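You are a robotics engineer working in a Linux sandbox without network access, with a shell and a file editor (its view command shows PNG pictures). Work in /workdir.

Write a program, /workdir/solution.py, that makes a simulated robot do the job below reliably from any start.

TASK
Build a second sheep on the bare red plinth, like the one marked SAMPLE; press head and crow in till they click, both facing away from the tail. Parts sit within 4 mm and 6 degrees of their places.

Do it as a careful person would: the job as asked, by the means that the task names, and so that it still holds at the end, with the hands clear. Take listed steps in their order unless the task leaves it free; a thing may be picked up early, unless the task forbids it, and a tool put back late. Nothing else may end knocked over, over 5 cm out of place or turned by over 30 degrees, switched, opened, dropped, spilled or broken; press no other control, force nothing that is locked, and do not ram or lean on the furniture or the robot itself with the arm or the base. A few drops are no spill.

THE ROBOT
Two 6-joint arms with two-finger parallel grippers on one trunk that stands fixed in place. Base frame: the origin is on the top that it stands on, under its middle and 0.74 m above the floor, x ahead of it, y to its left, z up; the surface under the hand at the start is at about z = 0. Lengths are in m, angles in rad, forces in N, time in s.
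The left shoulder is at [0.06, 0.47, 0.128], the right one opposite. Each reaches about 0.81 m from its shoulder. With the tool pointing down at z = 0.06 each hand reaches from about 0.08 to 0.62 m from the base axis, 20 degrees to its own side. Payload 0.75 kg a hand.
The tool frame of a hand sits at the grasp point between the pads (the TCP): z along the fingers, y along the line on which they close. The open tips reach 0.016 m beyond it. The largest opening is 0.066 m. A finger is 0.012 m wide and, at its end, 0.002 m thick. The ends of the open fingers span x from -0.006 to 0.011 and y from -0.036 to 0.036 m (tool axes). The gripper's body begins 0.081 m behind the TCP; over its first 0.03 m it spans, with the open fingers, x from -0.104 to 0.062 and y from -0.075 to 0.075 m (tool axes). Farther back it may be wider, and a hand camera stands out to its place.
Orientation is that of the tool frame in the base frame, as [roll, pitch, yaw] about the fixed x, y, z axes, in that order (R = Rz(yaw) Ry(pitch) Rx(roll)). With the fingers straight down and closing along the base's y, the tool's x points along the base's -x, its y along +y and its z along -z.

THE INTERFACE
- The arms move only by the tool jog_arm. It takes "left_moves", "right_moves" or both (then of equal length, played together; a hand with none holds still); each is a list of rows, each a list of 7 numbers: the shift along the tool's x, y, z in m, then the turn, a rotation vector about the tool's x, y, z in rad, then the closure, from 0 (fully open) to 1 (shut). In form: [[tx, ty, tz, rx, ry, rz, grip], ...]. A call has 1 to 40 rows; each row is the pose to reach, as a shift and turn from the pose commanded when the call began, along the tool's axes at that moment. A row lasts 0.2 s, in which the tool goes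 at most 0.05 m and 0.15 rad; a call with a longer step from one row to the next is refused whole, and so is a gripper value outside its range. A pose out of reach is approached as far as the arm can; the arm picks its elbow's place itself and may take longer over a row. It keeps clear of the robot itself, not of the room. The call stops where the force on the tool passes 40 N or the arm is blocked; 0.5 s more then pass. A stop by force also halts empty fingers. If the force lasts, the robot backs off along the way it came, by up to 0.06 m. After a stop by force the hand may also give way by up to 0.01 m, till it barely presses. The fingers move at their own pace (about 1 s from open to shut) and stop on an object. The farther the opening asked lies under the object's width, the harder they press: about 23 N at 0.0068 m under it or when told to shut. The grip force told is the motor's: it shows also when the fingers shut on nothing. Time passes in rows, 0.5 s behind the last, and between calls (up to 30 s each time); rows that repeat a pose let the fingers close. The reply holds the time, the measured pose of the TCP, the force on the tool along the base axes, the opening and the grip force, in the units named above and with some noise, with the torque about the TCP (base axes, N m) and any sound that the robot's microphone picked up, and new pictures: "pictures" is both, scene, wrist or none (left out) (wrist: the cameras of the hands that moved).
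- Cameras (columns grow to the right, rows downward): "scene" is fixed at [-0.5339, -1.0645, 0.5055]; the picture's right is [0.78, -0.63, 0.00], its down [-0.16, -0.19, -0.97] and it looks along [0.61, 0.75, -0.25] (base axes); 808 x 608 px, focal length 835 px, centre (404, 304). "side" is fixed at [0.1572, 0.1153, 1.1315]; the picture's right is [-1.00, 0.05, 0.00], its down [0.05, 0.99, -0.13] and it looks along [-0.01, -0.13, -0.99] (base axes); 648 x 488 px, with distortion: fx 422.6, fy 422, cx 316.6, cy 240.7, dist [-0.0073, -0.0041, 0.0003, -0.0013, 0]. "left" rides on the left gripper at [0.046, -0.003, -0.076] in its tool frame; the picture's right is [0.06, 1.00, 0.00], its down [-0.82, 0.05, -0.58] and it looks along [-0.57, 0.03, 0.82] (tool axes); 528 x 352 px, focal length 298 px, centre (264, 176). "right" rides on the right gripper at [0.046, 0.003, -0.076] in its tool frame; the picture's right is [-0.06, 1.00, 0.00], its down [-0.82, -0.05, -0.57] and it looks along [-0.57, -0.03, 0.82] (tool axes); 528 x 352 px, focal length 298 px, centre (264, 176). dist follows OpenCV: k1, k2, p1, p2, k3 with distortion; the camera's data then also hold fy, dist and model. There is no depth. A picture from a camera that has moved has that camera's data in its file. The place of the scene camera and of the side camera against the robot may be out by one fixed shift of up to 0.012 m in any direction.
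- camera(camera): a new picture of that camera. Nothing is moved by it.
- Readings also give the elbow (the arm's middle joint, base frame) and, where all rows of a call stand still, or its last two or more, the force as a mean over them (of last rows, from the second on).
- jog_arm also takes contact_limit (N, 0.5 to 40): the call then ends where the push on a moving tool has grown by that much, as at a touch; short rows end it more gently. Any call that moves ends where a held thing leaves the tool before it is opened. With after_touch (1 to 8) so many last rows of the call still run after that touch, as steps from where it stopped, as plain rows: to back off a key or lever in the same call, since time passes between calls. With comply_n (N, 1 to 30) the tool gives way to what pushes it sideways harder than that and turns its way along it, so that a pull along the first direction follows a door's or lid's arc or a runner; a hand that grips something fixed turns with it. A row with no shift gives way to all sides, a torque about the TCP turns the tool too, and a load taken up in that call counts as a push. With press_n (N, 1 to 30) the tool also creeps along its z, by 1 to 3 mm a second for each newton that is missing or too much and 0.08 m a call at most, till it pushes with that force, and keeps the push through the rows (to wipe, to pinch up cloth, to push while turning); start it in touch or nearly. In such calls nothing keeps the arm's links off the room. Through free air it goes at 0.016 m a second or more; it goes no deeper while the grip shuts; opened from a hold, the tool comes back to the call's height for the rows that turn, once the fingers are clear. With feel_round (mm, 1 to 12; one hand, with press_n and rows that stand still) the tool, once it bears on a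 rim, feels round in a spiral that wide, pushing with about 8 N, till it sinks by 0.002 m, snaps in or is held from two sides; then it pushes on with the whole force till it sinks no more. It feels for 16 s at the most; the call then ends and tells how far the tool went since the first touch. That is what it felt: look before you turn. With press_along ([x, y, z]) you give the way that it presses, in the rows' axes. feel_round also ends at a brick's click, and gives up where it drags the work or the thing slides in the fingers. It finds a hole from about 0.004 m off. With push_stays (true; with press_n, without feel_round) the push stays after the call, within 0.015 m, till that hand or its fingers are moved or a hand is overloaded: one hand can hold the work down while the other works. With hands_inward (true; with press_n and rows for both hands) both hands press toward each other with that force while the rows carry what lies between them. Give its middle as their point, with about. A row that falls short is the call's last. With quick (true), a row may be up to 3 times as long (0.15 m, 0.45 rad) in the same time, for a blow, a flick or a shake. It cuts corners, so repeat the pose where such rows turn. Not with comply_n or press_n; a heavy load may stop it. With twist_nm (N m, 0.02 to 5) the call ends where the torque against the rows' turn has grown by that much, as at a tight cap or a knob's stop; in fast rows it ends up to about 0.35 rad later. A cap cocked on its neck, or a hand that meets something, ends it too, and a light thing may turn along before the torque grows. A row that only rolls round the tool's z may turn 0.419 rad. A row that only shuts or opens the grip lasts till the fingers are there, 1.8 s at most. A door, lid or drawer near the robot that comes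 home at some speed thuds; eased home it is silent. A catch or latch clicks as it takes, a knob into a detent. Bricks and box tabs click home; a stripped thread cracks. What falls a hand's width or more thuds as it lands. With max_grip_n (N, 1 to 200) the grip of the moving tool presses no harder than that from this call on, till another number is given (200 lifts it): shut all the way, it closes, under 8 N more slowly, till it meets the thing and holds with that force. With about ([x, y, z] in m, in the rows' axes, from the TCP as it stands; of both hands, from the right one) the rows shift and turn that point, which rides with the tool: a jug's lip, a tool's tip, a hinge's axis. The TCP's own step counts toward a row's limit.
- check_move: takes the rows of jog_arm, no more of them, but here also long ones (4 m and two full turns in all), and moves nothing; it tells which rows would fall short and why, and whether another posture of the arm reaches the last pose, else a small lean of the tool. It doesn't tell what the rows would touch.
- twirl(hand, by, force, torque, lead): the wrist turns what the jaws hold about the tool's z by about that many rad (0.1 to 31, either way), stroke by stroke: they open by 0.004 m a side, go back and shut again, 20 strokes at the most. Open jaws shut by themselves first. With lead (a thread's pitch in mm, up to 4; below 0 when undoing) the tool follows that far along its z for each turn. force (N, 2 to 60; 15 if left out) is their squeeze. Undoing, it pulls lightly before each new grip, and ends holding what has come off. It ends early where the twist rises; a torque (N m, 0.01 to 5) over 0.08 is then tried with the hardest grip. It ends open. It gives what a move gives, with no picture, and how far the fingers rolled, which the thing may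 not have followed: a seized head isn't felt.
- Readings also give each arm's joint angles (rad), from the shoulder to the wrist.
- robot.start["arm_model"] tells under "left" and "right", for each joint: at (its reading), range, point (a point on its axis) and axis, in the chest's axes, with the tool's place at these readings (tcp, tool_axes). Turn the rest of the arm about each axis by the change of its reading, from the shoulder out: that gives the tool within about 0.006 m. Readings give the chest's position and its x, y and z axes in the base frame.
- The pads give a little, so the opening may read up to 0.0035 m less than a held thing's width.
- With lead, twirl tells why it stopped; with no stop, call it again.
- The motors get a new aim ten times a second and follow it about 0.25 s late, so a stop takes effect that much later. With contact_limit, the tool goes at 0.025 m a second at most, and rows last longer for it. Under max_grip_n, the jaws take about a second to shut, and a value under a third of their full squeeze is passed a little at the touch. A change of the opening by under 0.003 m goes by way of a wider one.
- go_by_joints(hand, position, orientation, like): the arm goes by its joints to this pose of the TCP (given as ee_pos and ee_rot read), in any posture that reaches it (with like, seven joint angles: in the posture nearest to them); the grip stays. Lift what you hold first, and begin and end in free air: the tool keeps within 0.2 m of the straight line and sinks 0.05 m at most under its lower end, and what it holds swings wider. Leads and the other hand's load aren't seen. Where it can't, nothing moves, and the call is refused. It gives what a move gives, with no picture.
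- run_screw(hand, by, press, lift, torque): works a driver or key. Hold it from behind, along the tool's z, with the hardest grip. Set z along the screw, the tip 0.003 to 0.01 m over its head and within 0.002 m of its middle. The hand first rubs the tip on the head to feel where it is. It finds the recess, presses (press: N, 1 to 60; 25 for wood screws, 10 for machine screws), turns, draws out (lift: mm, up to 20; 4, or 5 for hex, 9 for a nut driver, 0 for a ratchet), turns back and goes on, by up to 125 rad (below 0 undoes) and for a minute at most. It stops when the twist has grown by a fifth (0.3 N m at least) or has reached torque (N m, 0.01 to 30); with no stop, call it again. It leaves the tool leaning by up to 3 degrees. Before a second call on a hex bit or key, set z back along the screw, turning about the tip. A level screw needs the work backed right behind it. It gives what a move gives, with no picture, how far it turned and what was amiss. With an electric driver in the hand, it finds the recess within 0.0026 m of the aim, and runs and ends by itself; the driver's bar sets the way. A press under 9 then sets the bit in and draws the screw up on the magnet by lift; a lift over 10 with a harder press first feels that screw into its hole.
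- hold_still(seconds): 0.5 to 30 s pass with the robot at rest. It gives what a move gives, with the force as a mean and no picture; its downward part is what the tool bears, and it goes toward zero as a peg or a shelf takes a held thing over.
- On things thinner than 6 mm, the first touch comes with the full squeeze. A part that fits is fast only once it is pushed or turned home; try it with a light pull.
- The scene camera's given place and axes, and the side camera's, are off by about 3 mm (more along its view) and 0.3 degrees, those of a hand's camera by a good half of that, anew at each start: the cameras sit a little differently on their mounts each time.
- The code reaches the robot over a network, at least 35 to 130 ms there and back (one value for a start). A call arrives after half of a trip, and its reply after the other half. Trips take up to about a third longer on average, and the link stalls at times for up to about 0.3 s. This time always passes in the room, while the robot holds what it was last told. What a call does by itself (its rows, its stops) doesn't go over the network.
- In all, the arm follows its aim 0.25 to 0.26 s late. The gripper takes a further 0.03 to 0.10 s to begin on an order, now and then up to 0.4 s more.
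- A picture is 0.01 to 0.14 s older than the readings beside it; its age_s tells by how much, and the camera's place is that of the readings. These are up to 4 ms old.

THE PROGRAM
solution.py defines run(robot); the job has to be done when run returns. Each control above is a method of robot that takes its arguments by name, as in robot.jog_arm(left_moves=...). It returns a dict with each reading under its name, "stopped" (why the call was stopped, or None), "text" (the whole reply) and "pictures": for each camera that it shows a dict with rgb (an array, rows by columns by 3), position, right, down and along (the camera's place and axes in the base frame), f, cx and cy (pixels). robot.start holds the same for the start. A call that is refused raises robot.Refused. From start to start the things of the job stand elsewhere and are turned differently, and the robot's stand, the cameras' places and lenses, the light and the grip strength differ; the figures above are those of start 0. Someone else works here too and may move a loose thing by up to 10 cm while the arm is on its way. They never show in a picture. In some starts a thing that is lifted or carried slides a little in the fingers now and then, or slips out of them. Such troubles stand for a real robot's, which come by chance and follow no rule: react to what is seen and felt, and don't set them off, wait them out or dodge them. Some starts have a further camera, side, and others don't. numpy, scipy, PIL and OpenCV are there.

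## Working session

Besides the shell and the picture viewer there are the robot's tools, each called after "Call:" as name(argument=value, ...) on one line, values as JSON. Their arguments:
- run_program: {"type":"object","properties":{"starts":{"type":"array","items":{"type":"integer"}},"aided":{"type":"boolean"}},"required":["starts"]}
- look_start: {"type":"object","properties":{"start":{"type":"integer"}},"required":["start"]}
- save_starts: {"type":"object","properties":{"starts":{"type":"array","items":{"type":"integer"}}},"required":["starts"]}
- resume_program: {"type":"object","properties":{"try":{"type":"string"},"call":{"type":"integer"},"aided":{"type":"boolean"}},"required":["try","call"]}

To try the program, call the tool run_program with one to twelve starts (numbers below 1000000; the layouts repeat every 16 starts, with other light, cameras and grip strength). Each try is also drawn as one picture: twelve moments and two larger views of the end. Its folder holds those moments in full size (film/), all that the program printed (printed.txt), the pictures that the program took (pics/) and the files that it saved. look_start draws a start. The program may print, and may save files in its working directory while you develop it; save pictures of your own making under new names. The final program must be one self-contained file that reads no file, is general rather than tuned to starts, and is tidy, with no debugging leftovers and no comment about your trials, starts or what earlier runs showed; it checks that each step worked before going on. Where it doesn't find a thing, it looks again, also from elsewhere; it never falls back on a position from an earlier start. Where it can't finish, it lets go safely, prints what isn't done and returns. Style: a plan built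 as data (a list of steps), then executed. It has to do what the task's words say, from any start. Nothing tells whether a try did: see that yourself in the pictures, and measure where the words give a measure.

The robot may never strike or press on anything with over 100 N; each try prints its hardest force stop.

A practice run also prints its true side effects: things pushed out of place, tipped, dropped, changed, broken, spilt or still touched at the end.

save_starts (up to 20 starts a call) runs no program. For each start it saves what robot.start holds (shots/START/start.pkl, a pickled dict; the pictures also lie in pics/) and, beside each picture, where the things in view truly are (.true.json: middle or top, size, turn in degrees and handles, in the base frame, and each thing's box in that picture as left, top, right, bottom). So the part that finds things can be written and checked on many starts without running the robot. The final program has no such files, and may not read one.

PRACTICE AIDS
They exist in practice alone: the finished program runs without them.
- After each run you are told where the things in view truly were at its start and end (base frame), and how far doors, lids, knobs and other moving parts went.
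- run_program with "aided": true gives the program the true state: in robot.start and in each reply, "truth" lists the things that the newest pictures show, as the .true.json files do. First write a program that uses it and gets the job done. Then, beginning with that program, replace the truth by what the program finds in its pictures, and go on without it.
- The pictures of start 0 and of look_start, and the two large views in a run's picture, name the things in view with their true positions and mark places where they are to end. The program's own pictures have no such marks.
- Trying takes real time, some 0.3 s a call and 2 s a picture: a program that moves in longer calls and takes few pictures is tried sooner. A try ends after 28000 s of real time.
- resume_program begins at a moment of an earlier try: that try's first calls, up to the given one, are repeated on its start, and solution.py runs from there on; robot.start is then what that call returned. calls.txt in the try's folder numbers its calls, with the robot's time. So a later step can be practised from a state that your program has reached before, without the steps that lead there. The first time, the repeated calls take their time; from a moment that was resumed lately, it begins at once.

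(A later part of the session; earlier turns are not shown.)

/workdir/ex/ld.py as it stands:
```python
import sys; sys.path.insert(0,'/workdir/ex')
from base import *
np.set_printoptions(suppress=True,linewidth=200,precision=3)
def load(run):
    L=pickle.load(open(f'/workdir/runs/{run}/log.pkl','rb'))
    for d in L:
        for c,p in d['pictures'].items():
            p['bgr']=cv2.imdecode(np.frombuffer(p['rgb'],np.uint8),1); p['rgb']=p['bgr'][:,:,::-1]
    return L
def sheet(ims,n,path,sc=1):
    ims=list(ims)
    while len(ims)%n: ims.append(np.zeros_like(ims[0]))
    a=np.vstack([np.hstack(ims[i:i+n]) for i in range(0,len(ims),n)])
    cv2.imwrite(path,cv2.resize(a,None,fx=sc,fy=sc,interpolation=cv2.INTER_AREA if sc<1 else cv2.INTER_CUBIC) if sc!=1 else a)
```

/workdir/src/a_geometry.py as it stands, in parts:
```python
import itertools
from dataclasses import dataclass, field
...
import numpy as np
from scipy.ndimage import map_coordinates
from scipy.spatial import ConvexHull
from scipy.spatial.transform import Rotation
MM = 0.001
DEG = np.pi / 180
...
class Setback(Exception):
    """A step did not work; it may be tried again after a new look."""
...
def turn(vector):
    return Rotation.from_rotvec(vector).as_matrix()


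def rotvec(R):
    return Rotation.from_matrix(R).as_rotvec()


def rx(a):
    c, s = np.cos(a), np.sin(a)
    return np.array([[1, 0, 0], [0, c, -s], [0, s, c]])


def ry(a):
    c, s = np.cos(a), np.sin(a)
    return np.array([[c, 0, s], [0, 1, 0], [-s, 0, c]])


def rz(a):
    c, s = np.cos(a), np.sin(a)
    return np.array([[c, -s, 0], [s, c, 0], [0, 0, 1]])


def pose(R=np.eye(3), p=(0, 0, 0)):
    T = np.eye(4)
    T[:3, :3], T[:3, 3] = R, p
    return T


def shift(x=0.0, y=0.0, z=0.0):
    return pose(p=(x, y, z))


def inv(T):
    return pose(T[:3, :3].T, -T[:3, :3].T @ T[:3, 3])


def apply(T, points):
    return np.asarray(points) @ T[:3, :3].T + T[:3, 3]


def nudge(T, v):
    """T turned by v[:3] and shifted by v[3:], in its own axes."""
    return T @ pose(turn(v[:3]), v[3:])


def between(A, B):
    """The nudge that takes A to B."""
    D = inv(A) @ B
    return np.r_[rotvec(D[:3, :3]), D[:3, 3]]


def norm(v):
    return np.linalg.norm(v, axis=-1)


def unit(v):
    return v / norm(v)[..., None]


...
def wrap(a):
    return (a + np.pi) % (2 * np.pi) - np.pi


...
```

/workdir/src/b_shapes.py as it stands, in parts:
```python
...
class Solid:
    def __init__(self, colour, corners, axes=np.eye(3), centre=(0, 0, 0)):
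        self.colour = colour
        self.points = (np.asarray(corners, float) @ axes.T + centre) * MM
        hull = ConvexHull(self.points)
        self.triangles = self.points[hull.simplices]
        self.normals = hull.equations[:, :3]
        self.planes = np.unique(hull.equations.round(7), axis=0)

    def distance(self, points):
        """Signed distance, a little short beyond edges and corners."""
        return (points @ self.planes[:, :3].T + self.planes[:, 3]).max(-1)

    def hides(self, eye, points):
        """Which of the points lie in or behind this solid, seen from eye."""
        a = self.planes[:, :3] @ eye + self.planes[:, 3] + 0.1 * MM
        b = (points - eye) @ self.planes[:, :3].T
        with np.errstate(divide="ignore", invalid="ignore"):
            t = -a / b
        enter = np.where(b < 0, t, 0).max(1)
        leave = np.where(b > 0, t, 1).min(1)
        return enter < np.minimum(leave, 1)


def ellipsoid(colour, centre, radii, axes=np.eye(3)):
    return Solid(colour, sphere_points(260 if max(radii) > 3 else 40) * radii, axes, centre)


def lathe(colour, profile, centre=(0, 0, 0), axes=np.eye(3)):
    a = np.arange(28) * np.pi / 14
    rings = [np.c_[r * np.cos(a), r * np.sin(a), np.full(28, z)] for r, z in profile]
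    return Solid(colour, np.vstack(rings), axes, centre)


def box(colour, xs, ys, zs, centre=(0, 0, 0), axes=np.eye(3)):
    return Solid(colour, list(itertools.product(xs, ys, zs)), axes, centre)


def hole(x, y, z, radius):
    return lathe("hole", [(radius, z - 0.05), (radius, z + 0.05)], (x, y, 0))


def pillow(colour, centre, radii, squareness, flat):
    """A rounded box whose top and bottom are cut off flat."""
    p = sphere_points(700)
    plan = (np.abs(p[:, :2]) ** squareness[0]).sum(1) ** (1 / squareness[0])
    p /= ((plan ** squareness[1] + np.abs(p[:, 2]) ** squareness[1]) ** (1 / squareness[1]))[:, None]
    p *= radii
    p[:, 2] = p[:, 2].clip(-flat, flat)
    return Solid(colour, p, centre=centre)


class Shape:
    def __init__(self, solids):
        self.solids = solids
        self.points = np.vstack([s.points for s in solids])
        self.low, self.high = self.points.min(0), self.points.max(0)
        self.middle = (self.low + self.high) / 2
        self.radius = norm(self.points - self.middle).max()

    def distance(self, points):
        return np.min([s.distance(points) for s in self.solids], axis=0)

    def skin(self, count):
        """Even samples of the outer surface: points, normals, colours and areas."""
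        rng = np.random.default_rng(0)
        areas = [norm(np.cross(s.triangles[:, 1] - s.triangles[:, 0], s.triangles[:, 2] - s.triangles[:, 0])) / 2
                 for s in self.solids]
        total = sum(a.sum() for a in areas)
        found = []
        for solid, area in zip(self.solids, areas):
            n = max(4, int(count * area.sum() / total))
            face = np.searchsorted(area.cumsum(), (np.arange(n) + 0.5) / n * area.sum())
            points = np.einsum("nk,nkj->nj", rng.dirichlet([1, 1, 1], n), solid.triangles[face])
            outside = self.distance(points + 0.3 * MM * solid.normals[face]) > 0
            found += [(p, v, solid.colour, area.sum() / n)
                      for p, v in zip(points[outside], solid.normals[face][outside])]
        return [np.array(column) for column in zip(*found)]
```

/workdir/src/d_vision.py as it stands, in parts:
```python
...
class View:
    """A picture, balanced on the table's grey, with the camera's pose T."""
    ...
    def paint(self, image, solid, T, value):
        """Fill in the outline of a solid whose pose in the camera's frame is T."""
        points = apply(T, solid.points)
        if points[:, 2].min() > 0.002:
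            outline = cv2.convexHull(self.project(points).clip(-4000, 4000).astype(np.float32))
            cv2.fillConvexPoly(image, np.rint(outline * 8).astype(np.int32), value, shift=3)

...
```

View /workdir/v/a.png

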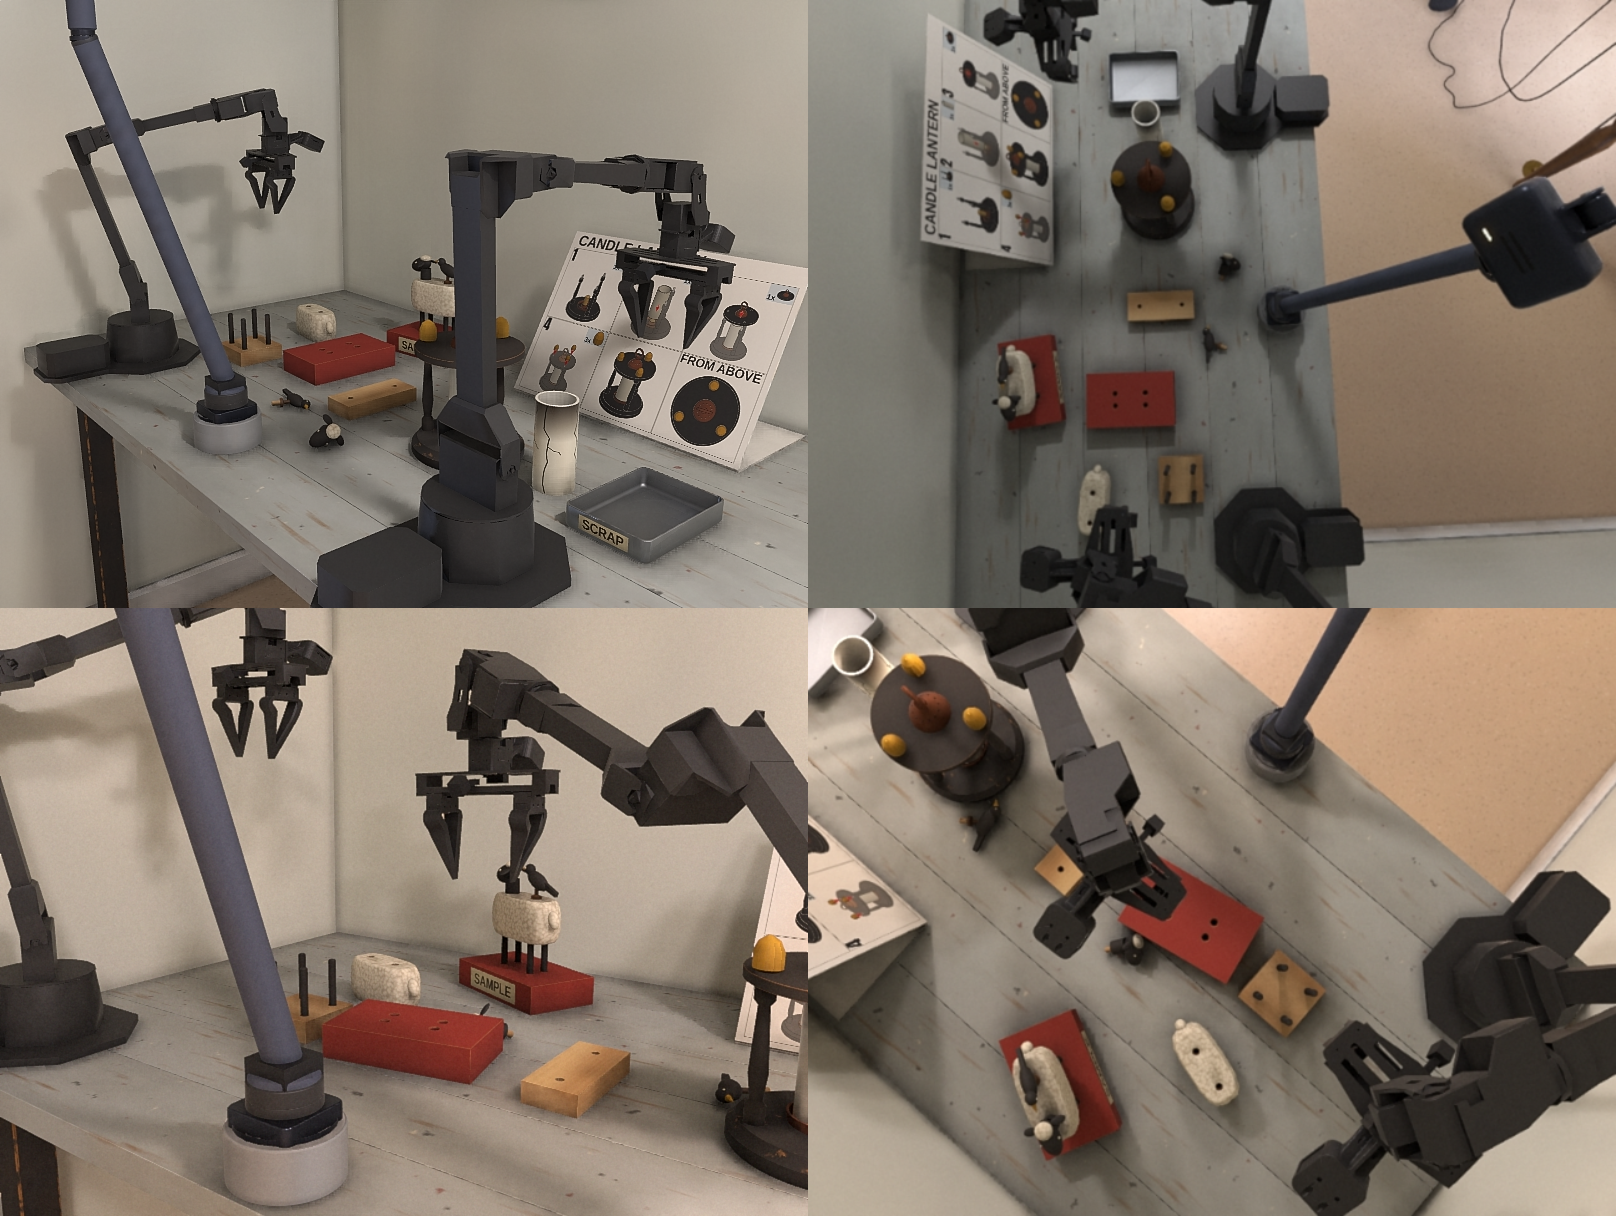

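```bash
cd /workdir; python - <<'E'
import re
s=open('src/b_shapes.py').read()
a=s.index('def pillow'); b=s.index('class Shape')
s=s[:a]+'''def pillow(colour, levels, squareness):
    """A stack of rounded rectangles, each given as half length, half width and height."""
    a = np.arange(40) * np.pi / 20
    ring = np.c_[np.cos(a), np.sin(a)]
    ring /= np.linalg.norm(ring, squareness, axis=1)[:, None]
    return Solid(colour, np.vstack([np.c_[ring * (x, y), np.full(40, z)] for x, y, z in levels]))


'''+s[b:]
s=s.replace('''        self.planes = np.unique(hull.equations.round(7), axis=0)
''','''        self.planes = np.unique(hull.equations.round(7), axis=0)
        self.low, self.high = self.points.min(0), self.points.max(0)
        self.middle = (self.low + self.high) / 2
        self.radius = norm(self.points - self.middle).max()
''')
a=s.index('    def hides'); b=s.index('def ellipsoid')
s=s[:a]+'''    def clearance(self, points, horizon):
        near = points[(np.abs(points - self.middle) < self.high - self.middle + horizon).all(1)]
        return self.distance(near).min(initial=horizon)

    def hides(self, eye, points):
        """Which of the points lie in or behind this solid, seen from eye."""
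        rays = points - eye
        hidden = norm(np.cross(rays, self.middle - eye)) < self.radius * norm(rays)
        if hidden.any():
            a = self.planes[:, :3] @ eye + self.planes[:, 3] + 0.1 * MM
            b = rays[hidden] @ self.planes[:, :3].T
            with np.errstate(divide="ignore", invalid="ignore"):
                t = -a / b
            hidden[hidden] = np.where(b < 0, t, 0).max(1) < np.where(b > 0, t, 1).min(1).clip(max=1)
        return hidden

    def moved(self, T):
        return Solid(self.colour, apply(T, self.points) / MM)


'''+s[b:]
a=s.index('    def skin')
s=s[:a]+'''    def clearance(self, points, horizon):
        near = points[(np.abs(points - self.middle) < self.high - self.middle + horizon).all(1)]
        return min(s.clearance(near, horizon) for s in self.solids) if len(near) else horizon

    @functools.cache
    def skin(self, spacing):
        """Even samples of the outer surface: points, normals and colours."""
        rng = np.random.default_rng(0)
        found = []
        for solid in self.solids:
            corners = solid.triangles
            area = norm(np.cross(corners[:, 1] - corners[:, 0], corners[:, 2] - corners[:, 0])) / 2
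            face = rng.choice(len(area), int(12 * area.sum() / spacing ** 2) + 8, p=area / area.sum())
            points = np.einsum("nk,nkj->nj", rng.dirichlet([1, 1, 1], len(face)), corners[face])
            tree, keep = cKDTree(points), np.ones(len(face), bool)
            for k, point in enumerate(points):
                if keep[k]:
                    keep[tree.query_ball_point(point, 0.75 * spacing)] = False
                    keep[k] = True
            points, normals = points[keep], solid.normals[face[keep]]
            outside = self.distance(points + 0.3 * MM * normals) > 0
            found.append((points[outside], normals[outside], np.full(outside.sum(), solid.colour, "U8")))
        return [np.concatenate(column) for column in zip(*found)]
'''
open('src/b_shapes.py','w').write(s)
s=open('src/a_geometry.py').read()
s=s.replace('import itertools','import functools\nimport itertools').replace('from scipy.ndimage import map_coordinates\n','').replace('import ConvexHull','import ConvexHull, cKDTree')
open('src/a_geometry.py','w').write(s)
E
cat > src/c_things.py <<'E'


# ------------------------------------------------------------------ things
# Head and crow have their origin where the peg begins; x is the way they face.

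PLINTH_TOP, RACK_TOP, BODY_TOP, BELLY = 40, 28, 60, 86
LEG_LENGTH, LEG_DEPTH, RACK_FLOOR, PEG_LENGTH = 80, 17, 8, 14
LEG_HOLES = [(31, 12.5), (31, -12.5), (-31, 12.5), (-31, -12.5)]
RACK_HOLES = [(26, 26), (26, -26), (-26, 26), (-26, -26)]
SOCKETS = {"head": 33, "crow": -24}

PEG = lathe("wood", [(2.8, -PEG_LENGTH), (4, 1.2 - PEG_LENGTH), (4, 0.5)])
HEAD = Shape([
    PEG,
    lathe("black", [(10.9, 0), (10.9, 22)]),
    ellipsoid("black", (12, 0, 28), (24.8, 12.8, 14), ry(17.5 * DEG)),
    *[ellipsoid("black", (-4, side * 18, 33), (5.4, 9.8, 2.4), rx(-side * 25.5 * DEG)) for side in (-1, 1)],
    ellipsoid("wool", (0, 0, 42), (11, 11, 6))])
CROW = Shape([
    PEG,
    lathe("brown", [(8, 0), (8, 4)]),
    lathe("brown", [(3, 1), (3, 24)]),
    ellipsoid("black", (-2, 0, 26), (22.9, 9, 11.5), ry(-21.7 * DEG)),
    ellipsoid("black", (16, 0, 39.8), (8.45, 8.45, 8.45)),
    lathe("yellow", [(3.3, 0), (0.1, 12)], (24, 0, 40), ry(90 * DEG)),
    box("black", (-14.7, 14.7), (-2.9, 2.9), (-4, 4), (-30.5, 0, 17.5), ry(-22.9 * DEG))])
LEG = Shape([lathe("black", [(4, 0), (4.9, 1), (4.9, LEG_LENGTH - 1), (4, LEG_LENGTH)])])
BODY = Shape([
    pillow("wool", [(52.6, 23.8, 0), (58.3, 26.9, 8), (60.8, 28.2, 19), (61.3, 28.5, 30),
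                    (60.8, 28.2, 41), (58.3, 26.9, 52), (52.6, 23.8, BODY_TOP)], 3.42),
    ellipsoid("wool", (-63.6, 0, 33.7), (9.3, 7.9, 13)),
    *[hole(x, 0, BODY_TOP, 4.9) for x in SOCKETS.values()]])
PLINTH = Shape([box("red", (-90, 90), (-55, 55), (0, PLINTH_TOP)),
                *[hole(x, y, PLINTH_TOP, 5) for x, y in LEG_HOLES]])
RACK = Shape([box("wood", (-45, 45), (-45, 45), (0, RACK_TOP))])
BLOCK = Shape([box("wood", (-70, 70), (-30, 30), (0, 24)), *[hole(x, 0, 24, 4) for x in (-45, 45)]])
LANTERN = Shape([lathe("black", [(82, 0), (82, 22)]), lathe("black", [(78, 150), (78, 163)]),
                 lathe("other", [(72, 22), (72, 150)]), lathe("other", [(74, 163), (74, 190), (20, 229)])])


def leg_seat(k):
    return shift(*np.r_[LEG_HOLES[k], PLINTH_TOP - LEG_DEPTH] * MM)


def socket(name):
    return shift(SOCKETS[name] * MM, 0, BODY_TOP * MM)


BODY_SEAT = shift(z=BELLY * MM)
SAMPLE = Shape([solid.moved(T) for shape, T in [
    (PLINTH, shift()), *[(LEG, leg_seat(k)) for k in range(4)], (BODY, BODY_SEAT),
    (HEAD, BODY_SEAT @ socket("head")), (CROW, BODY_SEAT @ socket("crow"))]
    for solid in shape.solids if solid.colour not in ("hole", "wood")])

# The robot's own fixed parts, in the base frame.
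SHOULDERS = {"left": np.array([0.06, 0.47, 0.128]), "right": np.array([0.06, -0.47, 0.128])}
TRUNK = Shape([
    lathe("other", [(45, 0), (45, 35), (30, 95)]),
    lathe("other", [(24, 0), (24, 560)], (0, 0, 70), ry(-20 * DEG)),
    *[lathe("other", profile, (x / MM, y / MM, 0)) for x, y, _ in SHOULDERS.values()
      for profile in ([(108, 0), (108, 15)], [(66, 0), (66, 85), (50, 160)])]])

# The bench's fittings, measured from the rack that is fixed to it.
WALLS = np.array([0.43, 0.325])
FITTINGS = Shape([
    Solid("other", [(x, y, z) for x, z in ((258, 0), (430, 0), (430, 270), (365, 270)) for y in (-885, -455)]),
    lathe("other", [(35, 0), (35, 128)], (40, -745, 0))])


@functools.cache
def fingers(gap):
    """The tapered fingers, in the tool's frame, at an opening in mm."""
    return Shape([Solid("black", [(x, side * (gap / 2 + y), z) for z, xs, ys in
                                  ((16.4, (-1.5, 8.5), (0, 1.8)), (-30, (-16.8, 17.8), (3.9, 21.8)))
                                  for x in xs for y in ys]) for side in (-1, 1)])


@functools.cache
def knuckles(gap):
    return Shape([Solid("black", [(x, side * (gap / 2 + y), z) for z, xs, ys in
                                  ((-30, (-18, 19), (2.5, 22)), (-47, (-26, 29), (3, 25)),
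                                   (-58, (-28, 30), (3, 25)), (-85, (-20, 20), (3, 25)))
                                  for x in xs for y in ys]) for side in (-1, 1)])


PALM = Shape([box("other", (-24, 24), (-79, 79), (-116, -77)), box("other", (-36, 36), (-42, 42), (-235, -77)),
              box("other", (20, 66), (-20, 20), (-120, -64)), box("other", (-116, -20), (-29, 29), (-150, -84))])
PAD = np.array([3.5, 0, 11]) * MM
E
cat > src/e_arm.py <<'E'


# -------------------------------------------------------------------- arms

UPPER_ARM, FOREARM, HAND, CRANK = 0.3059, 0.3, 0.1997, 0.1959
JOINT_LOW = np.array([-2.9, -0.9, 0.3, -2.85, 0.3, -2.95])
JOINT_HIGH = np.array([2.9, 1.17, 2.75, 2.85, 2.13, 2.95])
DOWN = np.diag([-1.0, 1.0, -1.0])
WIDE = 66


def skeleton(hand, q):
    """Elbow, wrist and tool pose at the joint angles q."""
    elbow = SHOULDERS[hand] + (rz(q[0]) @ ry(q[1] + CRANK))[:, 2] * UPPER_ARM
    R = rz(q[0]) @ ry(q[1] + q[2])
    wrist = elbow + R[:, 2] * FOREARM
    R = R @ rz(q[3]) @ ry(q[4]) @ rz(q[5])
    return elbow, wrist, pose(R, wrist + R[:, 2] * HAND)


def joints_for(hand, T):
    """Joint angles for a tool pose; the elbow's is out of range where the pose is out of reach."""
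    w = T[:3, 3] - HAND * T[:3, 2] - SHOULDERS[hand]
    bend = np.arccos(np.clip((w @ w - UPPER_ARM ** 2 - FOREARM ** 2) / (2 * UPPER_ARM * FOREARM), -1, 1))
    lean = np.arctan2(np.hypot(*w[:2]), w[2]) - np.arctan2(FOREARM * np.sin(bend), UPPER_ARM + FOREARM * np.cos(bend))
    waist = np.arctan2(w[1], w[0])
    M = (rz(waist) @ ry(lean + bend)).T @ T[:3, :3]
    return np.array([waist, lean - CRANK, bend + CRANK, np.arctan2(M[1, 2], M[0, 2]),
                     np.arccos(np.clip(M[2, 2], -1, 1)), np.arctan2(M[2, 1], -M[2, 0])])


def joint_room(q):
    return np.minimum(q - JOINT_LOW, JOINT_HIGH - q).min()


def shoulder_load(q):
    """The torque of the arm's weight on the shoulder, in N m."""
    fore = q[1] + q[2]
    lean = np.cos(fore) * np.cos(q[3]) * np.sin(q[4]) + np.sin(fore) * np.cos(q[4])
    return 5.76 * np.sin(q[1] + CRANK) + 3.62 * np.sin(fore) + 0.69 * lean


def trailing(q, way):
    """How far each joint rests from its command after turning one way or the other."""
    return DEG * np.where(way > 0, [-0.18, 0, -0.05, -0.25, -0.33, -0.2],
                          [0.18, 0.4 + 0.27 * shoulder_load(q), 1.1, 0.22, 0.17, 0.28])


class Arm:
    """One arm. Poses are true ones: the readings put right by the calibration in errors."""

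    def __init__(self, robot, hand):
        self.robot, self.hand = robot, hand
        self.errors = np.zeros(7)
        self.read(robot.start)
        self.command, self.way, self.trim = self.q, np.zeros(6), np.zeros((2, 6))
        self.synced, self.grip = False, 1 - self.gap / WIDE
        picture = robot.start["pictures"][hand]
        camera = pose(np.column_stack([picture[k] for k in ("right", "down", "along")]), picture["position"])
        self.mount = inv(self.reading) @ pose(turn(rotvec(camera[:3, :3])), camera[:3, 3])
        self.grey, self.load, self.held = None, None, None

    def read(self, reply):
        self.reply = reply
        R = Rotation.from_euler("xyz", reply[self.hand + "_ee_rot"]).as_matrix()
        self.reading = pose(R, reply[self.hand + "_ee_pos"])
        self.q = joints_for(self.hand, self.reading)
        self.gap = reply[self.hand + "_finger_gap"] / MM
        self.force = np.array(reply[self.hand + "_contact_force"])

    def tool_at(self, q, errors=None):
        return skeleton(self.hand, q + self.offsets(q, errors))[2]

    def offsets(self, q, errors=None):
        errors = self.errors if errors is None else errors
        return errors[:6] + np.array([0, errors[6] * (shoulder_load(q) - 6), 0, 0, 0, 0])

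    @property
    def tool(self):
        return self.tool_at(self.q)

    def joints(self, T):
        q = joints_for(self.hand, T)
        return q - self.offsets(q)

    def sync(self):
        """Make the commanded pose a known one; the arm must be in free air."""
        self.command, self.way = self.q - trailing(self.q, np.ones(6)) / 2 - trailing(self.q, -np.ones(6)) / 2, np.zeros(6)
        T = skeleton(self.hand, self.command)[2]
        self.read(self.robot.go_by_joints(
            hand=self.hand, position=T[:3, 3].tolist(), like=list(self.reply[self.hand + "_joint angles"]),
            orientation=Rotation.from_matrix(T[:3, :3]).as_euler("xyz").tolist()))
        self.synced = True

    def send(self, commands, **options):
        """Play joint commands as rows; tells whether all were played."""
        for first in range(0, len(commands), 40):
            batch, origin = commands[first:first + 40], skeleton(self.hand, self.command)[2]
            steps = [between(origin, skeleton(self.hand, q)[2]) for q in batch]
            rows = [[*v[3:].tolist(), *v[:3].tolist(), float(self.grip)] for v in steps]
            self.read(self.robot.jog_arm(**{self.hand + "_moves": rows}, pictures="none", **options))
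            if self.reply["stopped"]:
                self.command, self.way, self.synced = self.q, np.zeros(6), False
                return False
            self.command = batch[-1]
        return True

    def follow(self, route, pace=0.04, dead=0.02 * DEG):
        """Take the joints through the route, commanding each ahead by as much as it trails."""
        start, at, way = self.q, self.q, self.way
        extra = self.q - self.command - trailing(self.q, way)
        commands, turned = [self.command], np.zeros(6, bool)
        for goal in route:
            step = goal - at
            fresh = (np.abs(step) > dead) & (np.sign(step) != way)
            way, turned = np.where(fresh, np.sign(step), way), turned | fresh
            extra = np.where(fresh, np.where(way > 0, *self.trim), extra)
            goal = np.where(step * way > 0, goal, at)
            marks = [at - trailing(at, way) - extra] if (fresh[:3] & (pace < 0.02)).any() else []
            for k, mark in enumerate([*marks, goal - trailing(goal, way) - extra]):
                commands += self.in_rows(commands[-1], mark, 0.04 if k < len(marks) else pace)
            at = goal
        if not self.send(commands[1:]):
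            raise Setback(f"the {self.hand} arm was stopped: {self.reply['stopped']}")
        self.way = way
        free = (np.abs(self.q - start) > 3 * DEG) * (self.q - self.command - trailing(self.q, way) != 0)
        for row, side in zip(self.trim, (way > 0, way < 0)):
            row += 0.25 * free * side * (self.q - self.command - trailing(self.q, way) - row).clip(-0.4 * DEG, 0.4 * DEG)

    def in_rows(self, a, b, pace):
        for n in itertools.count(1):
            marks = np.linspace(a, b, n + 1)
            poses = [skeleton(self.hand, q)[2] for q in marks]
            steps = np.array([between(A, B) for A, B in zip(poses, poses[1:])])
            if norm(steps[:, 3:]).max() < pace and norm(steps[:, :3]).max() < 0.14 and np.abs(b - a).max() < 0.25 * n:
                return list(marks[1:])

    def line(self, A, B, spacing=0.01):
        """Joint angles along the straight way from pose A to pose B."""
        v = between(A, B)
        n = int(max(norm(v[3:]) / spacing, norm(v[:3]) / 0.08)) + 1
        return [self.joints(nudge(A, v * k / n)) for k in range(1, n + 1)]

    def slide(self, T, pace=0.012):
        self.follow(self.line(self.tool, T), pace)

    def settle(self, T, point=PAD, within=0.4 * MM, tries=6):
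        """Correct until a point that rides with the tool is where the pose T puts it."""
        for _ in range(tries):
            miss = norm(apply(self.tool, point) - apply(T, point))
            if miss < within and norm(between(self.tool, T)[:3]) < 0.7 * DEG:
                break
            self.follow([self.joints(T)], dead=0.03 * DEG)
        return norm(apply(self.tool, point) - apply(T, point))

    def open(self, gap=WIDE):
        self.set_grip(1 - gap / WIDE)

    def set_grip(self, grip, **options):
        self.grip = float(np.clip(grip, 0, 1))
        self.send([self.command], **options)

    def blind(self, view):
        """Mark the parts of a view that the fingers hide."""
        gap = round(self.gap, 1)
        for solid in fingers(gap).solids + knuckles(gap).solids:
            view.paint(view.free, solid, inv(self.mount), 0)
        view.free = cv2.erode(view.free, np.ones((5, 5), np.uint8))

    def snap(self):
        picture = self.robot.camera(camera=self.hand)["pictures"][self.hand]
        view = View(picture, self.tool @ self.mount, self.grey)
        view.arm, view.q = self, self.q
        self.blind(view)
        return view
E
cat > build.py <<'E'
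import glob,sys
# build.py [experiment file]: all of src (plus the experiment) -> solution.py
s=''.join(open(f).read() for f in sorted(glob.glob('/workdir/src/*.py')))
for f in sys.argv[1:]: s+='\n\n'+open(f).read()
open('/workdir/solution.py','w').write(s); compile(s,'solution.py','exec'); print(s.count('\n'),'lines')
E
cat > ex/rec.py <<'E'
import pickle, time
class Rec:
    """records every call for offline replay"""
    def __init__(s,robot):
        s._r=robot; s.Refused=robot.Refused; s.start=robot.start; s.log=[]; s.note=None; s.add('start',{},robot.start)
    def add(s,name,kw,r):
        d={k:v for k,v in r.items() if k not in('pictures','arm_model')}
        d['pictures']={c:{k:(cv2.imencode('.png',v[:,:,::-1])[1].tobytes() if k=='rgb' else v) for k,v in p.items()} for c,p in (r.get('pictures') or {}).items()}
        d['call']=name; d['kw']=kw; d['note']=s.note; s.log.append(d)
    def __getattr__(s,name):
        def f(**kw):
            r=getattr(s._r,name)(**kw); s.add(name,kw,r); return r
        return f
    def save(s): pickle.dump(s.log,open('log.pkl','wb'))
E
cat > ex/e3.py <<'E'
def viewpoint(arm,target,dist,az,tilt,row=176):
    R=rz(az)@ry(-tilt)@DOWN; ray=arm.mount[:3,:3]@unit(np.array([0,(row-176)/298,1]))
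    return pose(R,np.array(target)-R@(arm.mount[:3,3]+dist*ray))
def run(robot):
    robot=Rec(robot); t0=time.time()
    try:
        L,R=Arm(robot,'left'),Arm(robot,'right'); rng=np.random.default_rng(1)
        for a in(R,L):
            q=a.q; a.sync(); print(a.hand,np.degrees(a.q-q).round(2),np.degrees(a.q-a.command).round(2))
        T=R.tool.copy()
        if T[1,3]>-.2: T[:2,3]=SHOULDERS['right'][:2]+.42*unit(T[:2,3]-SHOULDERS['right'][:2])
        T[2,3]=.31; R.slide(T,.04)
        def go(a,T):
            q=a.joints(T); assert joint_room(q)>0,q; a.follow([q])
        def shot(a,*args):
            go(a,viewpoint(a,*args)); robot.note=('survey',a.hand); a.snap()
        shot(R,(.44,-.17,0),.42,40*DEG,-15*DEG,140)
        shot(R,(.17,-.14,0),.42,100*DEG,-15*DEG,140)
        go(R,pose(DOWN,(.33,-.47,.33)))
        shot(L,(.30,.33,0),.42,-20*DEG,-25*DEG,140)
        shot(L,(.48,.28,0),.42,10*DEG,-10*DEG,140)
        shot(L,(.48,.05,0),.42,-30*DEG,-10*DEG,140)
        shot(L,(.30,-.08,0),.44,-70*DEG,5*DEG,140)
        shot(L,(.17,.08,0),.42,-110*DEG,-10*DEG,140)
        shot(L,(.30,.12,0),.42,30*DEG,-20*DEG,140)
        for k in range(4):
            T=pose(rz(rng.uniform(-1,1))@DOWN,(rng.uniform(.25,.42),rng.uniform(0.05,.2),.28)); go(L,T); e=[]
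            for i in range(6):
                e.append(norm(apply(L.tool,PAD)-apply(T,PAD))/MM); L.follow([L.joints(T)],dead=.03*DEG)
            print('settle',np.round(e,2),end=' down ')
            for i in range(3):
                T=shift(z=-.008)@T; L.slide(T); print(((apply(L.tool,PAD)-apply(T,PAD))/MM).round(1),end='')
            print()
    finally:
        robot.save(); print('wall',time.time()-t0)
E
python build.py ex/rec.py ex/e3.py; python - <<'E'
import time; t=time.time()
exec(open('/workdir/solution.py').read()); print(time.time()-t)
import pickle
class R: start=pickle.load(open('/workdir/shots/0/start.pkl','rb'))
L,Rr=Arm(R,'left'),Arm(R,'right')
for a,args in((Rr,((.44,-.17,0),.42,40*DEG,-15*DEG,140)),(Rr,((.17,-.14,0),.42,100*DEG,-15*DEG,140)),(L,((.30,.33,0),.42,-20*DEG,-25*DEG,140)),(L,((.48,.28,0),.42,10*DEG,-10*DEG,140)),(L,((.48,.05,0),.42,-30*DEG,-10*DEG,140)),(L,((.30,-.08,0),.44,-70*DEG,5*DEG,140)),(L,((.17,.08,0),.42,-110*DEG,-10*DEG,140)),(L,((.30,.12,0),.42,30*DEG,-20*DEG,140))):
    T=viewpoint(a,*args); q=a.joints(T); print(T[:3,3].round(2),q.round(2),round(joint_room(q),2),skeleton(a.hand,q)[0].round(2))
t=time.time(); print([len(s.skin(d)[0]) for s,d in((HEAD,.003),(CROW,.003),(PLINTH,.008),(SAMPLE,.008),(TRUNK,.012),(FITTINGS,.015),(LANTERN,.01))],time.time()-t)
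E
```

```text
733 lines
0.5500431060791016
[ 0.38 -0.21  0.32] [ 0.69  0.68  0.2  -0.01  2.53 -0.02] -0.4 [ 0.24 -0.32  0.32]
[ 0.17 -0.21  0.32] [ 1.25 -0.06  1.34 -0.14  2.09 -0.55] 0.04 [ 0.07 -0.43  0.43]
[0.28 0.33 0.33] [-0.52  0.01  1.28 -0.09  2.28 -0.21] -0.15 [0.11 0.44 0.43]
[0.38 0.25 0.32] [-0.53  0.27  0.92 -0.13  2.08 -0.76] 0.05 [0.18 0.4  0.4 ]
[0.39 0.09 0.32] [-0.83  0.75  0.2  -0.07  2.36 -0.36] -0.23 [0.23 0.29 0.31]
[0.23 0.09 0.3 ] [-1.15  0.16  1.14 -0.01  1.76  0.07] 0.37 [0.1  0.37 0.41]
[0.2  0.18 0.32] [-1.21  0.01  1.27  0.12  1.99  0.75] 0.14 [0.08 0.41 0.43]
[0.27 0.09 0.33] [-0.91  0.38  0.74 -0.39  2.04 -1.61] 0.09 [0.16 0.34 0.38]
[730, 537, 979, 1644, 2833, 1956, 1378] 0.288388729095459
```

```bash
cd /workdir; python - <<'E'
s=open('ex/e3.py').read()
a=s.index('        def shot'); b=s.index('        for k in range(4)')
s=s[:a]+'''        def shot(a,target,az0):
            c=[]
            for az in np.arange(-12,12)*15*DEG:
                for tilt in np.arange(-20,31,10)*DEG:
                    T=viewpoint(a,target,.40,az,tilt,150); q=a.joints(T)
                    if joint_room(q)>.08 and T[2,3]>.265 and q[1]>-.2: c.append((tilt+abs(wrap(az-az0*DEG))*.5,T))
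            go(a,min(c,key=lambda c:c[0])[1]); robot.note=('survey',a.hand); a.snap()
        shot(R,(.44,-.17,0),40)
        shot(R,(.17,-.14,0),100)
        go(R,pose(DOWN,(.33,-.47,.31)))
        shot(L,(.30,.33,0),-10)
        shot(L,(.48,.28,0),10)
        shot(L,(.48,.05,0),-30)
        shot(L,(.30,-.08,0),-70)
        shot(L,(.17,.08,0),-110)
        shot(L,(.30,.12,0),40)
'''+s[b:]
open('ex/e3.py','w').write(s)
E
python build.py ex/rec.py ex/e3.py
```

```text
738 lines
```

Call:
run_program(starts=[0,4,13], aided=true)

```text
start 0: the program crashed; ended at 26 s after 20 calls; force stops 0; side effects: none; picture: runs/007_start0/film.png
truly, at the start (base frame, m): red drilled plinth middle [0.322, 0.173, 0.02], turned 179.0 degrees; black dowel leg middle [0.199, 0.366, 0.048], turned -90.0 degrees; black dowel leg middle [0.251, 0.366, 0.048], turned -90.0 degrees; black dowel leg middle [0.199, 0.314, 0.048], turned -90.0 degrees; black dowel leg middle [0.251, 0.314, 0.048], turned -90.0 degrees; woolly sheep body middle [0.4, 0.369, 0.03], turned -97.0 degrees; black sheep head middle [0.103, -0.097, 0.012], turned -7.0 degrees; wooden crow middle [0.149, 0.069, 0.009], turned 65.0 degrees; cracked chimney middle [0.265, -0.405, 0.062], turned -90.0 degrees; yellow acorn finial middle [0.317, -0.25, 0.175], turned -90.0 degrees; yellow acorn finial middle [0.224, -0.304, 0.175], turned -90.0 degrees; scrap tray middle [0.275, -0.54, 0.015], turned -90.0 degrees; leaflet middle [0.584, -0.33, 0.133], turned -90.0 degrees; round lantern roof middle [0.255, -0.25, 0.189], turned -90.0 degrees; white chimney middle [0.255, -0.25, 0.086], turned -90.0 degrees; black candle lantern middle [0.255, -0.25, 0.084], turned -90.0 degrees
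truly, at the end (base frame, m): red drilled plinth middle [0.322, 0.173, 0.02], turned 179.0 degrees; black dowel leg middle [0.199, 0.366, 0.048], turned -90.0 degrees; black dowel leg middle [0.251, 0.366, 0.048], turned -90.0 degrees; black dowel leg middle [0.199, 0.314, 0.048], turned -90.0 degrees; black dowel leg middle [0.251, 0.314, 0.048], turned -90.0 degrees; woolly sheep body middle [0.4, 0.369, 0.03], turned -97.0 degrees; black sheep head middle [0.103, -0.097, 0.012], turned -7.0 degrees; wooden crow middle [0.149, 0.069, 0.009], turned 65.0 degrees; yellow acorn finial middle [0.224, -0.304, 0.175], turned -90.0 degrees; yellow acorn finial middle [0.317, -0.25, 0.175], turned -90.0 degrees; cracked chimney middle [0.265, -0.405, 0.062], turned -90.0 degrees; round lantern roof middle [0.255, -0.25, 0.189], turned -90.0 degrees; yellow acorn finial middle [0.224, -0.196, 0.175], turned -90.0 degrees; scrap tray middle [0.275, -0.54, 0.015], turned -90.0 degrees; white chimney middle [0.255, -0.25, 0.086], turned -90.0 degrees; finished sample sheep middle [0.529, 0.129, 0.097], turned -82.0 degrees
right [ 0.02  0.04 -0.04 -0.    0.06  0.02] [ 0.02  0.82  0.48 -0.02 -0.02  0.06]
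left [-0.08 -0.01 -0.01  0.11  0.06 -0.05] [-0.08  0.59  0.52  0.09 -0.02 -0.01]
wall 24.725830078125
Traceback (most recent call last):
  File "solution.py", line 730, in run
    T=pose(rz(rng.uniform(-1,1))@DOWN,(rng.uniform(.25,.42),rng.uniform(0.05,.2),.28)); go(L,T); e=[]
                                                                                        ~~^^^^^
  File "solution.py", line 712, in go
    q=a.joints(T); assert joint_room(q)>0,q; a.follow([q])
                          ^^^^^^^^^^^^^^^
AssertionError: [-0.84771742  0.79018407  0.1959      0.          2.15550859 -0.87136067]

start 4: the program crashed; ended at 26 s after 20 calls; force stops 0; side effects: none; picture: runs/007_start4/film.png
truly, at the start (base frame, m): red drilled plinth middle [0.281, 0.072, 0.02], turned -79.0 degrees; black dowel leg middle [0.249, 0.266, 0.048], turned -90.0 degrees; black dowel leg middle [0.301, 0.266, 0.048], turned -90.0 degrees; black dowel leg middle [0.249, 0.214, 0.048], turned -90.0 degrees; black dowel leg middle [0.301, 0.214, 0.048], turned -90.0 degrees; woolly sheep body middle [0.42, 0.217, 0.03], turned -105.0 degrees; black sheep head middle [0.378, 0.032, 0.012], turned -115.0 degrees; wooden crow middle [0.381, -0.259, 0.008], turned 38.0 degrees; yellow acorn finial middle [0.274, -0.296, 0.175], turned -90.0 degrees; finished sample sheep middle [0.578, 0.086, 0.097], turned -116.0 degrees; round lantern roof middle [0.305, -0.35, 0.189], turned -90.0 degrees; yellow acorn finial middle [0.367, -0.35, 0.175], turned -90.0 degrees; white chimney middle [0.305, -0.35, 0.086], turned -90.0 degrees; black candle lantern middle [0.305, -0.35, 0.084], turned -90.0 degrees; yellow acorn finial middle [0.274, -0.404, 0.175], turned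 -90.0 degrees
truly, at the end (base frame, m): red drilled plinth middle [0.281, 0.072, 0.02], turned -79.0 degrees; black dowel leg middle [0.249, 0.266, 0.048], turned -90.0 degrees; black dowel leg middle [0.301, 0.266, 0.048], turned -90.0 degrees; black dowel leg middle [0.249, 0.214, 0.048], turned -90.0 degrees; black dowel leg middle [0.301, 0.214, 0.048], turned -90.0 degrees; woolly sheep body middle [0.42, 0.217, 0.03], turned -105.0 degrees; black sheep head middle [0.378, 0.032, 0.012], turned -115.0 degrees; wooden crow middle [0.381, -0.259, 0.008], turned 38.0 degrees; yellow acorn finial middle [0.274, -0.404, 0.175], turned -90.0 degrees; yellow acorn finial middle [0.367, -0.35, 0.175], turned -90.0 degrees; round lantern roof middle [0.305, -0.35, 0.189], turned -90.0 degrees; yellow acorn finial middle [0.274, -0.296, 0.175], turned -90.0 degrees; cracked chimney middle [0.315, -0.505, 0.062], turned -90.0 degrees; white chimney middle [0.305, -0.35, 0.086], turned -90.0 degrees; black candle lantern middle [0.305, -0.35, 0.084], turned -90.0 degrees; scrap tray middle [0.325, -0.64, 0.015], turned -90.0 degrees
right [-0.02  0.06  0.11 -0.06 -0.07 -0.04] [-0.02  1.33  0.64 -0.07 -0.15 -0.  ]
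left [-0.2  -0.03 -0.01  0.23  0.03  0.  ] [-0.2   0.61  0.51  0.21 -0.05  0.04]
wall 25.740137338638306
Traceback (most recent call last):
  File "solution.py", line 730, in run
    T=pose(rz(rng.uniform(-1,1))@DOWN,(rng.uniform(.25,.42),rng.uniform(0.05,.2),.28)); go(L,T); e=[]
                                                                                        ~~^^^^^
  File "solution.py", line 712, in go
    q=a.joints(T); assert joint_room(q)>0,q; a.follow([q])
                          ^^^^^^^^^^^^^^^
AssertionError: [-0.84771742  0.79018407  0.1959      0.          2.15550859 -0.87136067]

start 13: the program crashed; ended at 26 s after 20 calls; force stops 0; side effects: none; picture: runs/007_start13/film.png
truly, at the start (base frame, m): red drilled plinth middle [0.356, 0.107, 0.02], turned -172.0 degrees; black dowel leg middle [0.249, 0.266, 0.048], turned -90.0 degrees; black dowel leg middle [0.301, 0.266, 0.048], turned -90.0 degrees; black dowel leg middle [0.249, 0.214, 0.048], turned -90.0 degrees; black dowel leg middle [0.301, 0.214, 0.048], turned -90.0 degrees; woolly sheep body middle [0.551, 0.191, 0.03], turned 148.0 degrees; black sheep head middle [0.186, -0.207, 0.012], turned -64.0 degrees; wooden crow middle [0.399, -0.141, 0.009], turned 0.0 degrees; yellow acorn finial middle [0.274, -0.296, 0.175], turned -90.0 degrees; round lantern roof middle [0.305, -0.35, 0.189], turned -90.0 degrees; yellow acorn finial middle [0.367, -0.35, 0.175], turned -90.0 degrees; white chimney middle [0.305, -0.35, 0.086], turned -90.0 degrees; finished sample sheep middle [0.559, 0.005, 0.097], turned -92.0 degrees; yellow acorn finial middle [0.274, -0.404, 0.175], turned -90.0 degrees; black candle lantern middle [0.305, -0.35, 0.084], turned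 -90.0 degrees
truly, at the end (base frame, m): red drilled plinth middle [0.356, 0.107, 0.02], turned -172.0 degrees; black dowel leg middle [0.249, 0.266, 0.048], turned -90.0 degrees; black dowel leg middle [0.301, 0.266, 0.048], turned -90.0 degrees; black dowel leg middle [0.249, 0.214, 0.048], turned -90.0 degrees; black dowel leg middle [0.301, 0.214, 0.048], turned -90.0 degrees; woolly sheep body middle [0.551, 0.191, 0.03], turned 148.0 degrees; black sheep head middle [0.186, -0.207, 0.012], turned -64.0 degrees; wooden crow middle [0.399, -0.141, 0.009], turned 0.0 degrees; yellow acorn finial middle [0.274, -0.404, 0.175], turned -90.0 degrees; yellow acorn finial middle [0.367, -0.35, 0.175], turned -90.0 degrees; round lantern roof middle [0.305, -0.35, 0.189], turned -90.0 degrees; yellow acorn finial middle [0.274, -0.296, 0.175], turned -90.0 degrees; cracked chimney middle [0.315, -0.505, 0.062], turned -90.0 degrees; white chimney middle [0.305, -0.35, 0.086], turned -90.0 degrees; black candle lantern middle [0.305, -0.35, 0.084], turned -90.0 degrees; scrap tray middle [0.325, -0.64, 0.015], turned -90.0 degrees
right [-0.02 -0.04  0.13  0.03 -0.14 -0.01] [-0.02  1.12  0.65  0.01 -0.22  0.03]
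left [ 0.    0.07 -0.08 -0.07  0.1  -0.06] [ 0.    0.84  0.45 -0.09  0.02 -0.02]
wall 23.79859685897827
Traceback (most recent call last):
  File "solution.py", line 730, in run
    T=pose(rz(rng.uniform(-1,1))@DOWN,(rng.uniform(.25,.42),rng.uniform(0.05,.2),.28)); go(L,T); e=[]
                                                                                        ~~^^^^^
  File "solution.py", line 712, in go
    q=a.joints(T); assert joint_room(q)>0,q; a.follow([q])
                          ^^^^^^^^^^^^^^^
AssertionError: [-0.84771742  0.79018407  0.1959      0.          2.15550859 -0.87136067]
```

```bash
ls /workdir/runs
```

```text
002_start5
004_start11
005_start11
006_start11
007_start0
007_start13
007_start4
```

```bash
cd /workdir; python - <<'E'
s=open('ex/e3.py').read()
s=s.replace("(rng.uniform(.25,.42),rng.uniform(0.05,.2),.28)","(rng.uniform(.25,.36),rng.uniform(0.12,.25),.24)")
open('ex/e3.py','w').write(s)
E
python build.py ex/rec.py ex/e3.py
cat > ex/t.py <<'E'
from ld import *
ims=[]
for r in('007_start0','007_start4'):
    L=load(r); ims+=[p['bgr'] for d in L[1:] for p in d['pictures'].values()]
sheet(ims,4,'v/a.png',.8)
print([ (d['call'],list(d)) for d in L if d['call']=='camera'][0])
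E
python ex/t.py
```

```text
738 lines
('camera', ['stopped', 'text', 'taken', 'truth', 'pictures', 'call', 'kw', 'note'])
```

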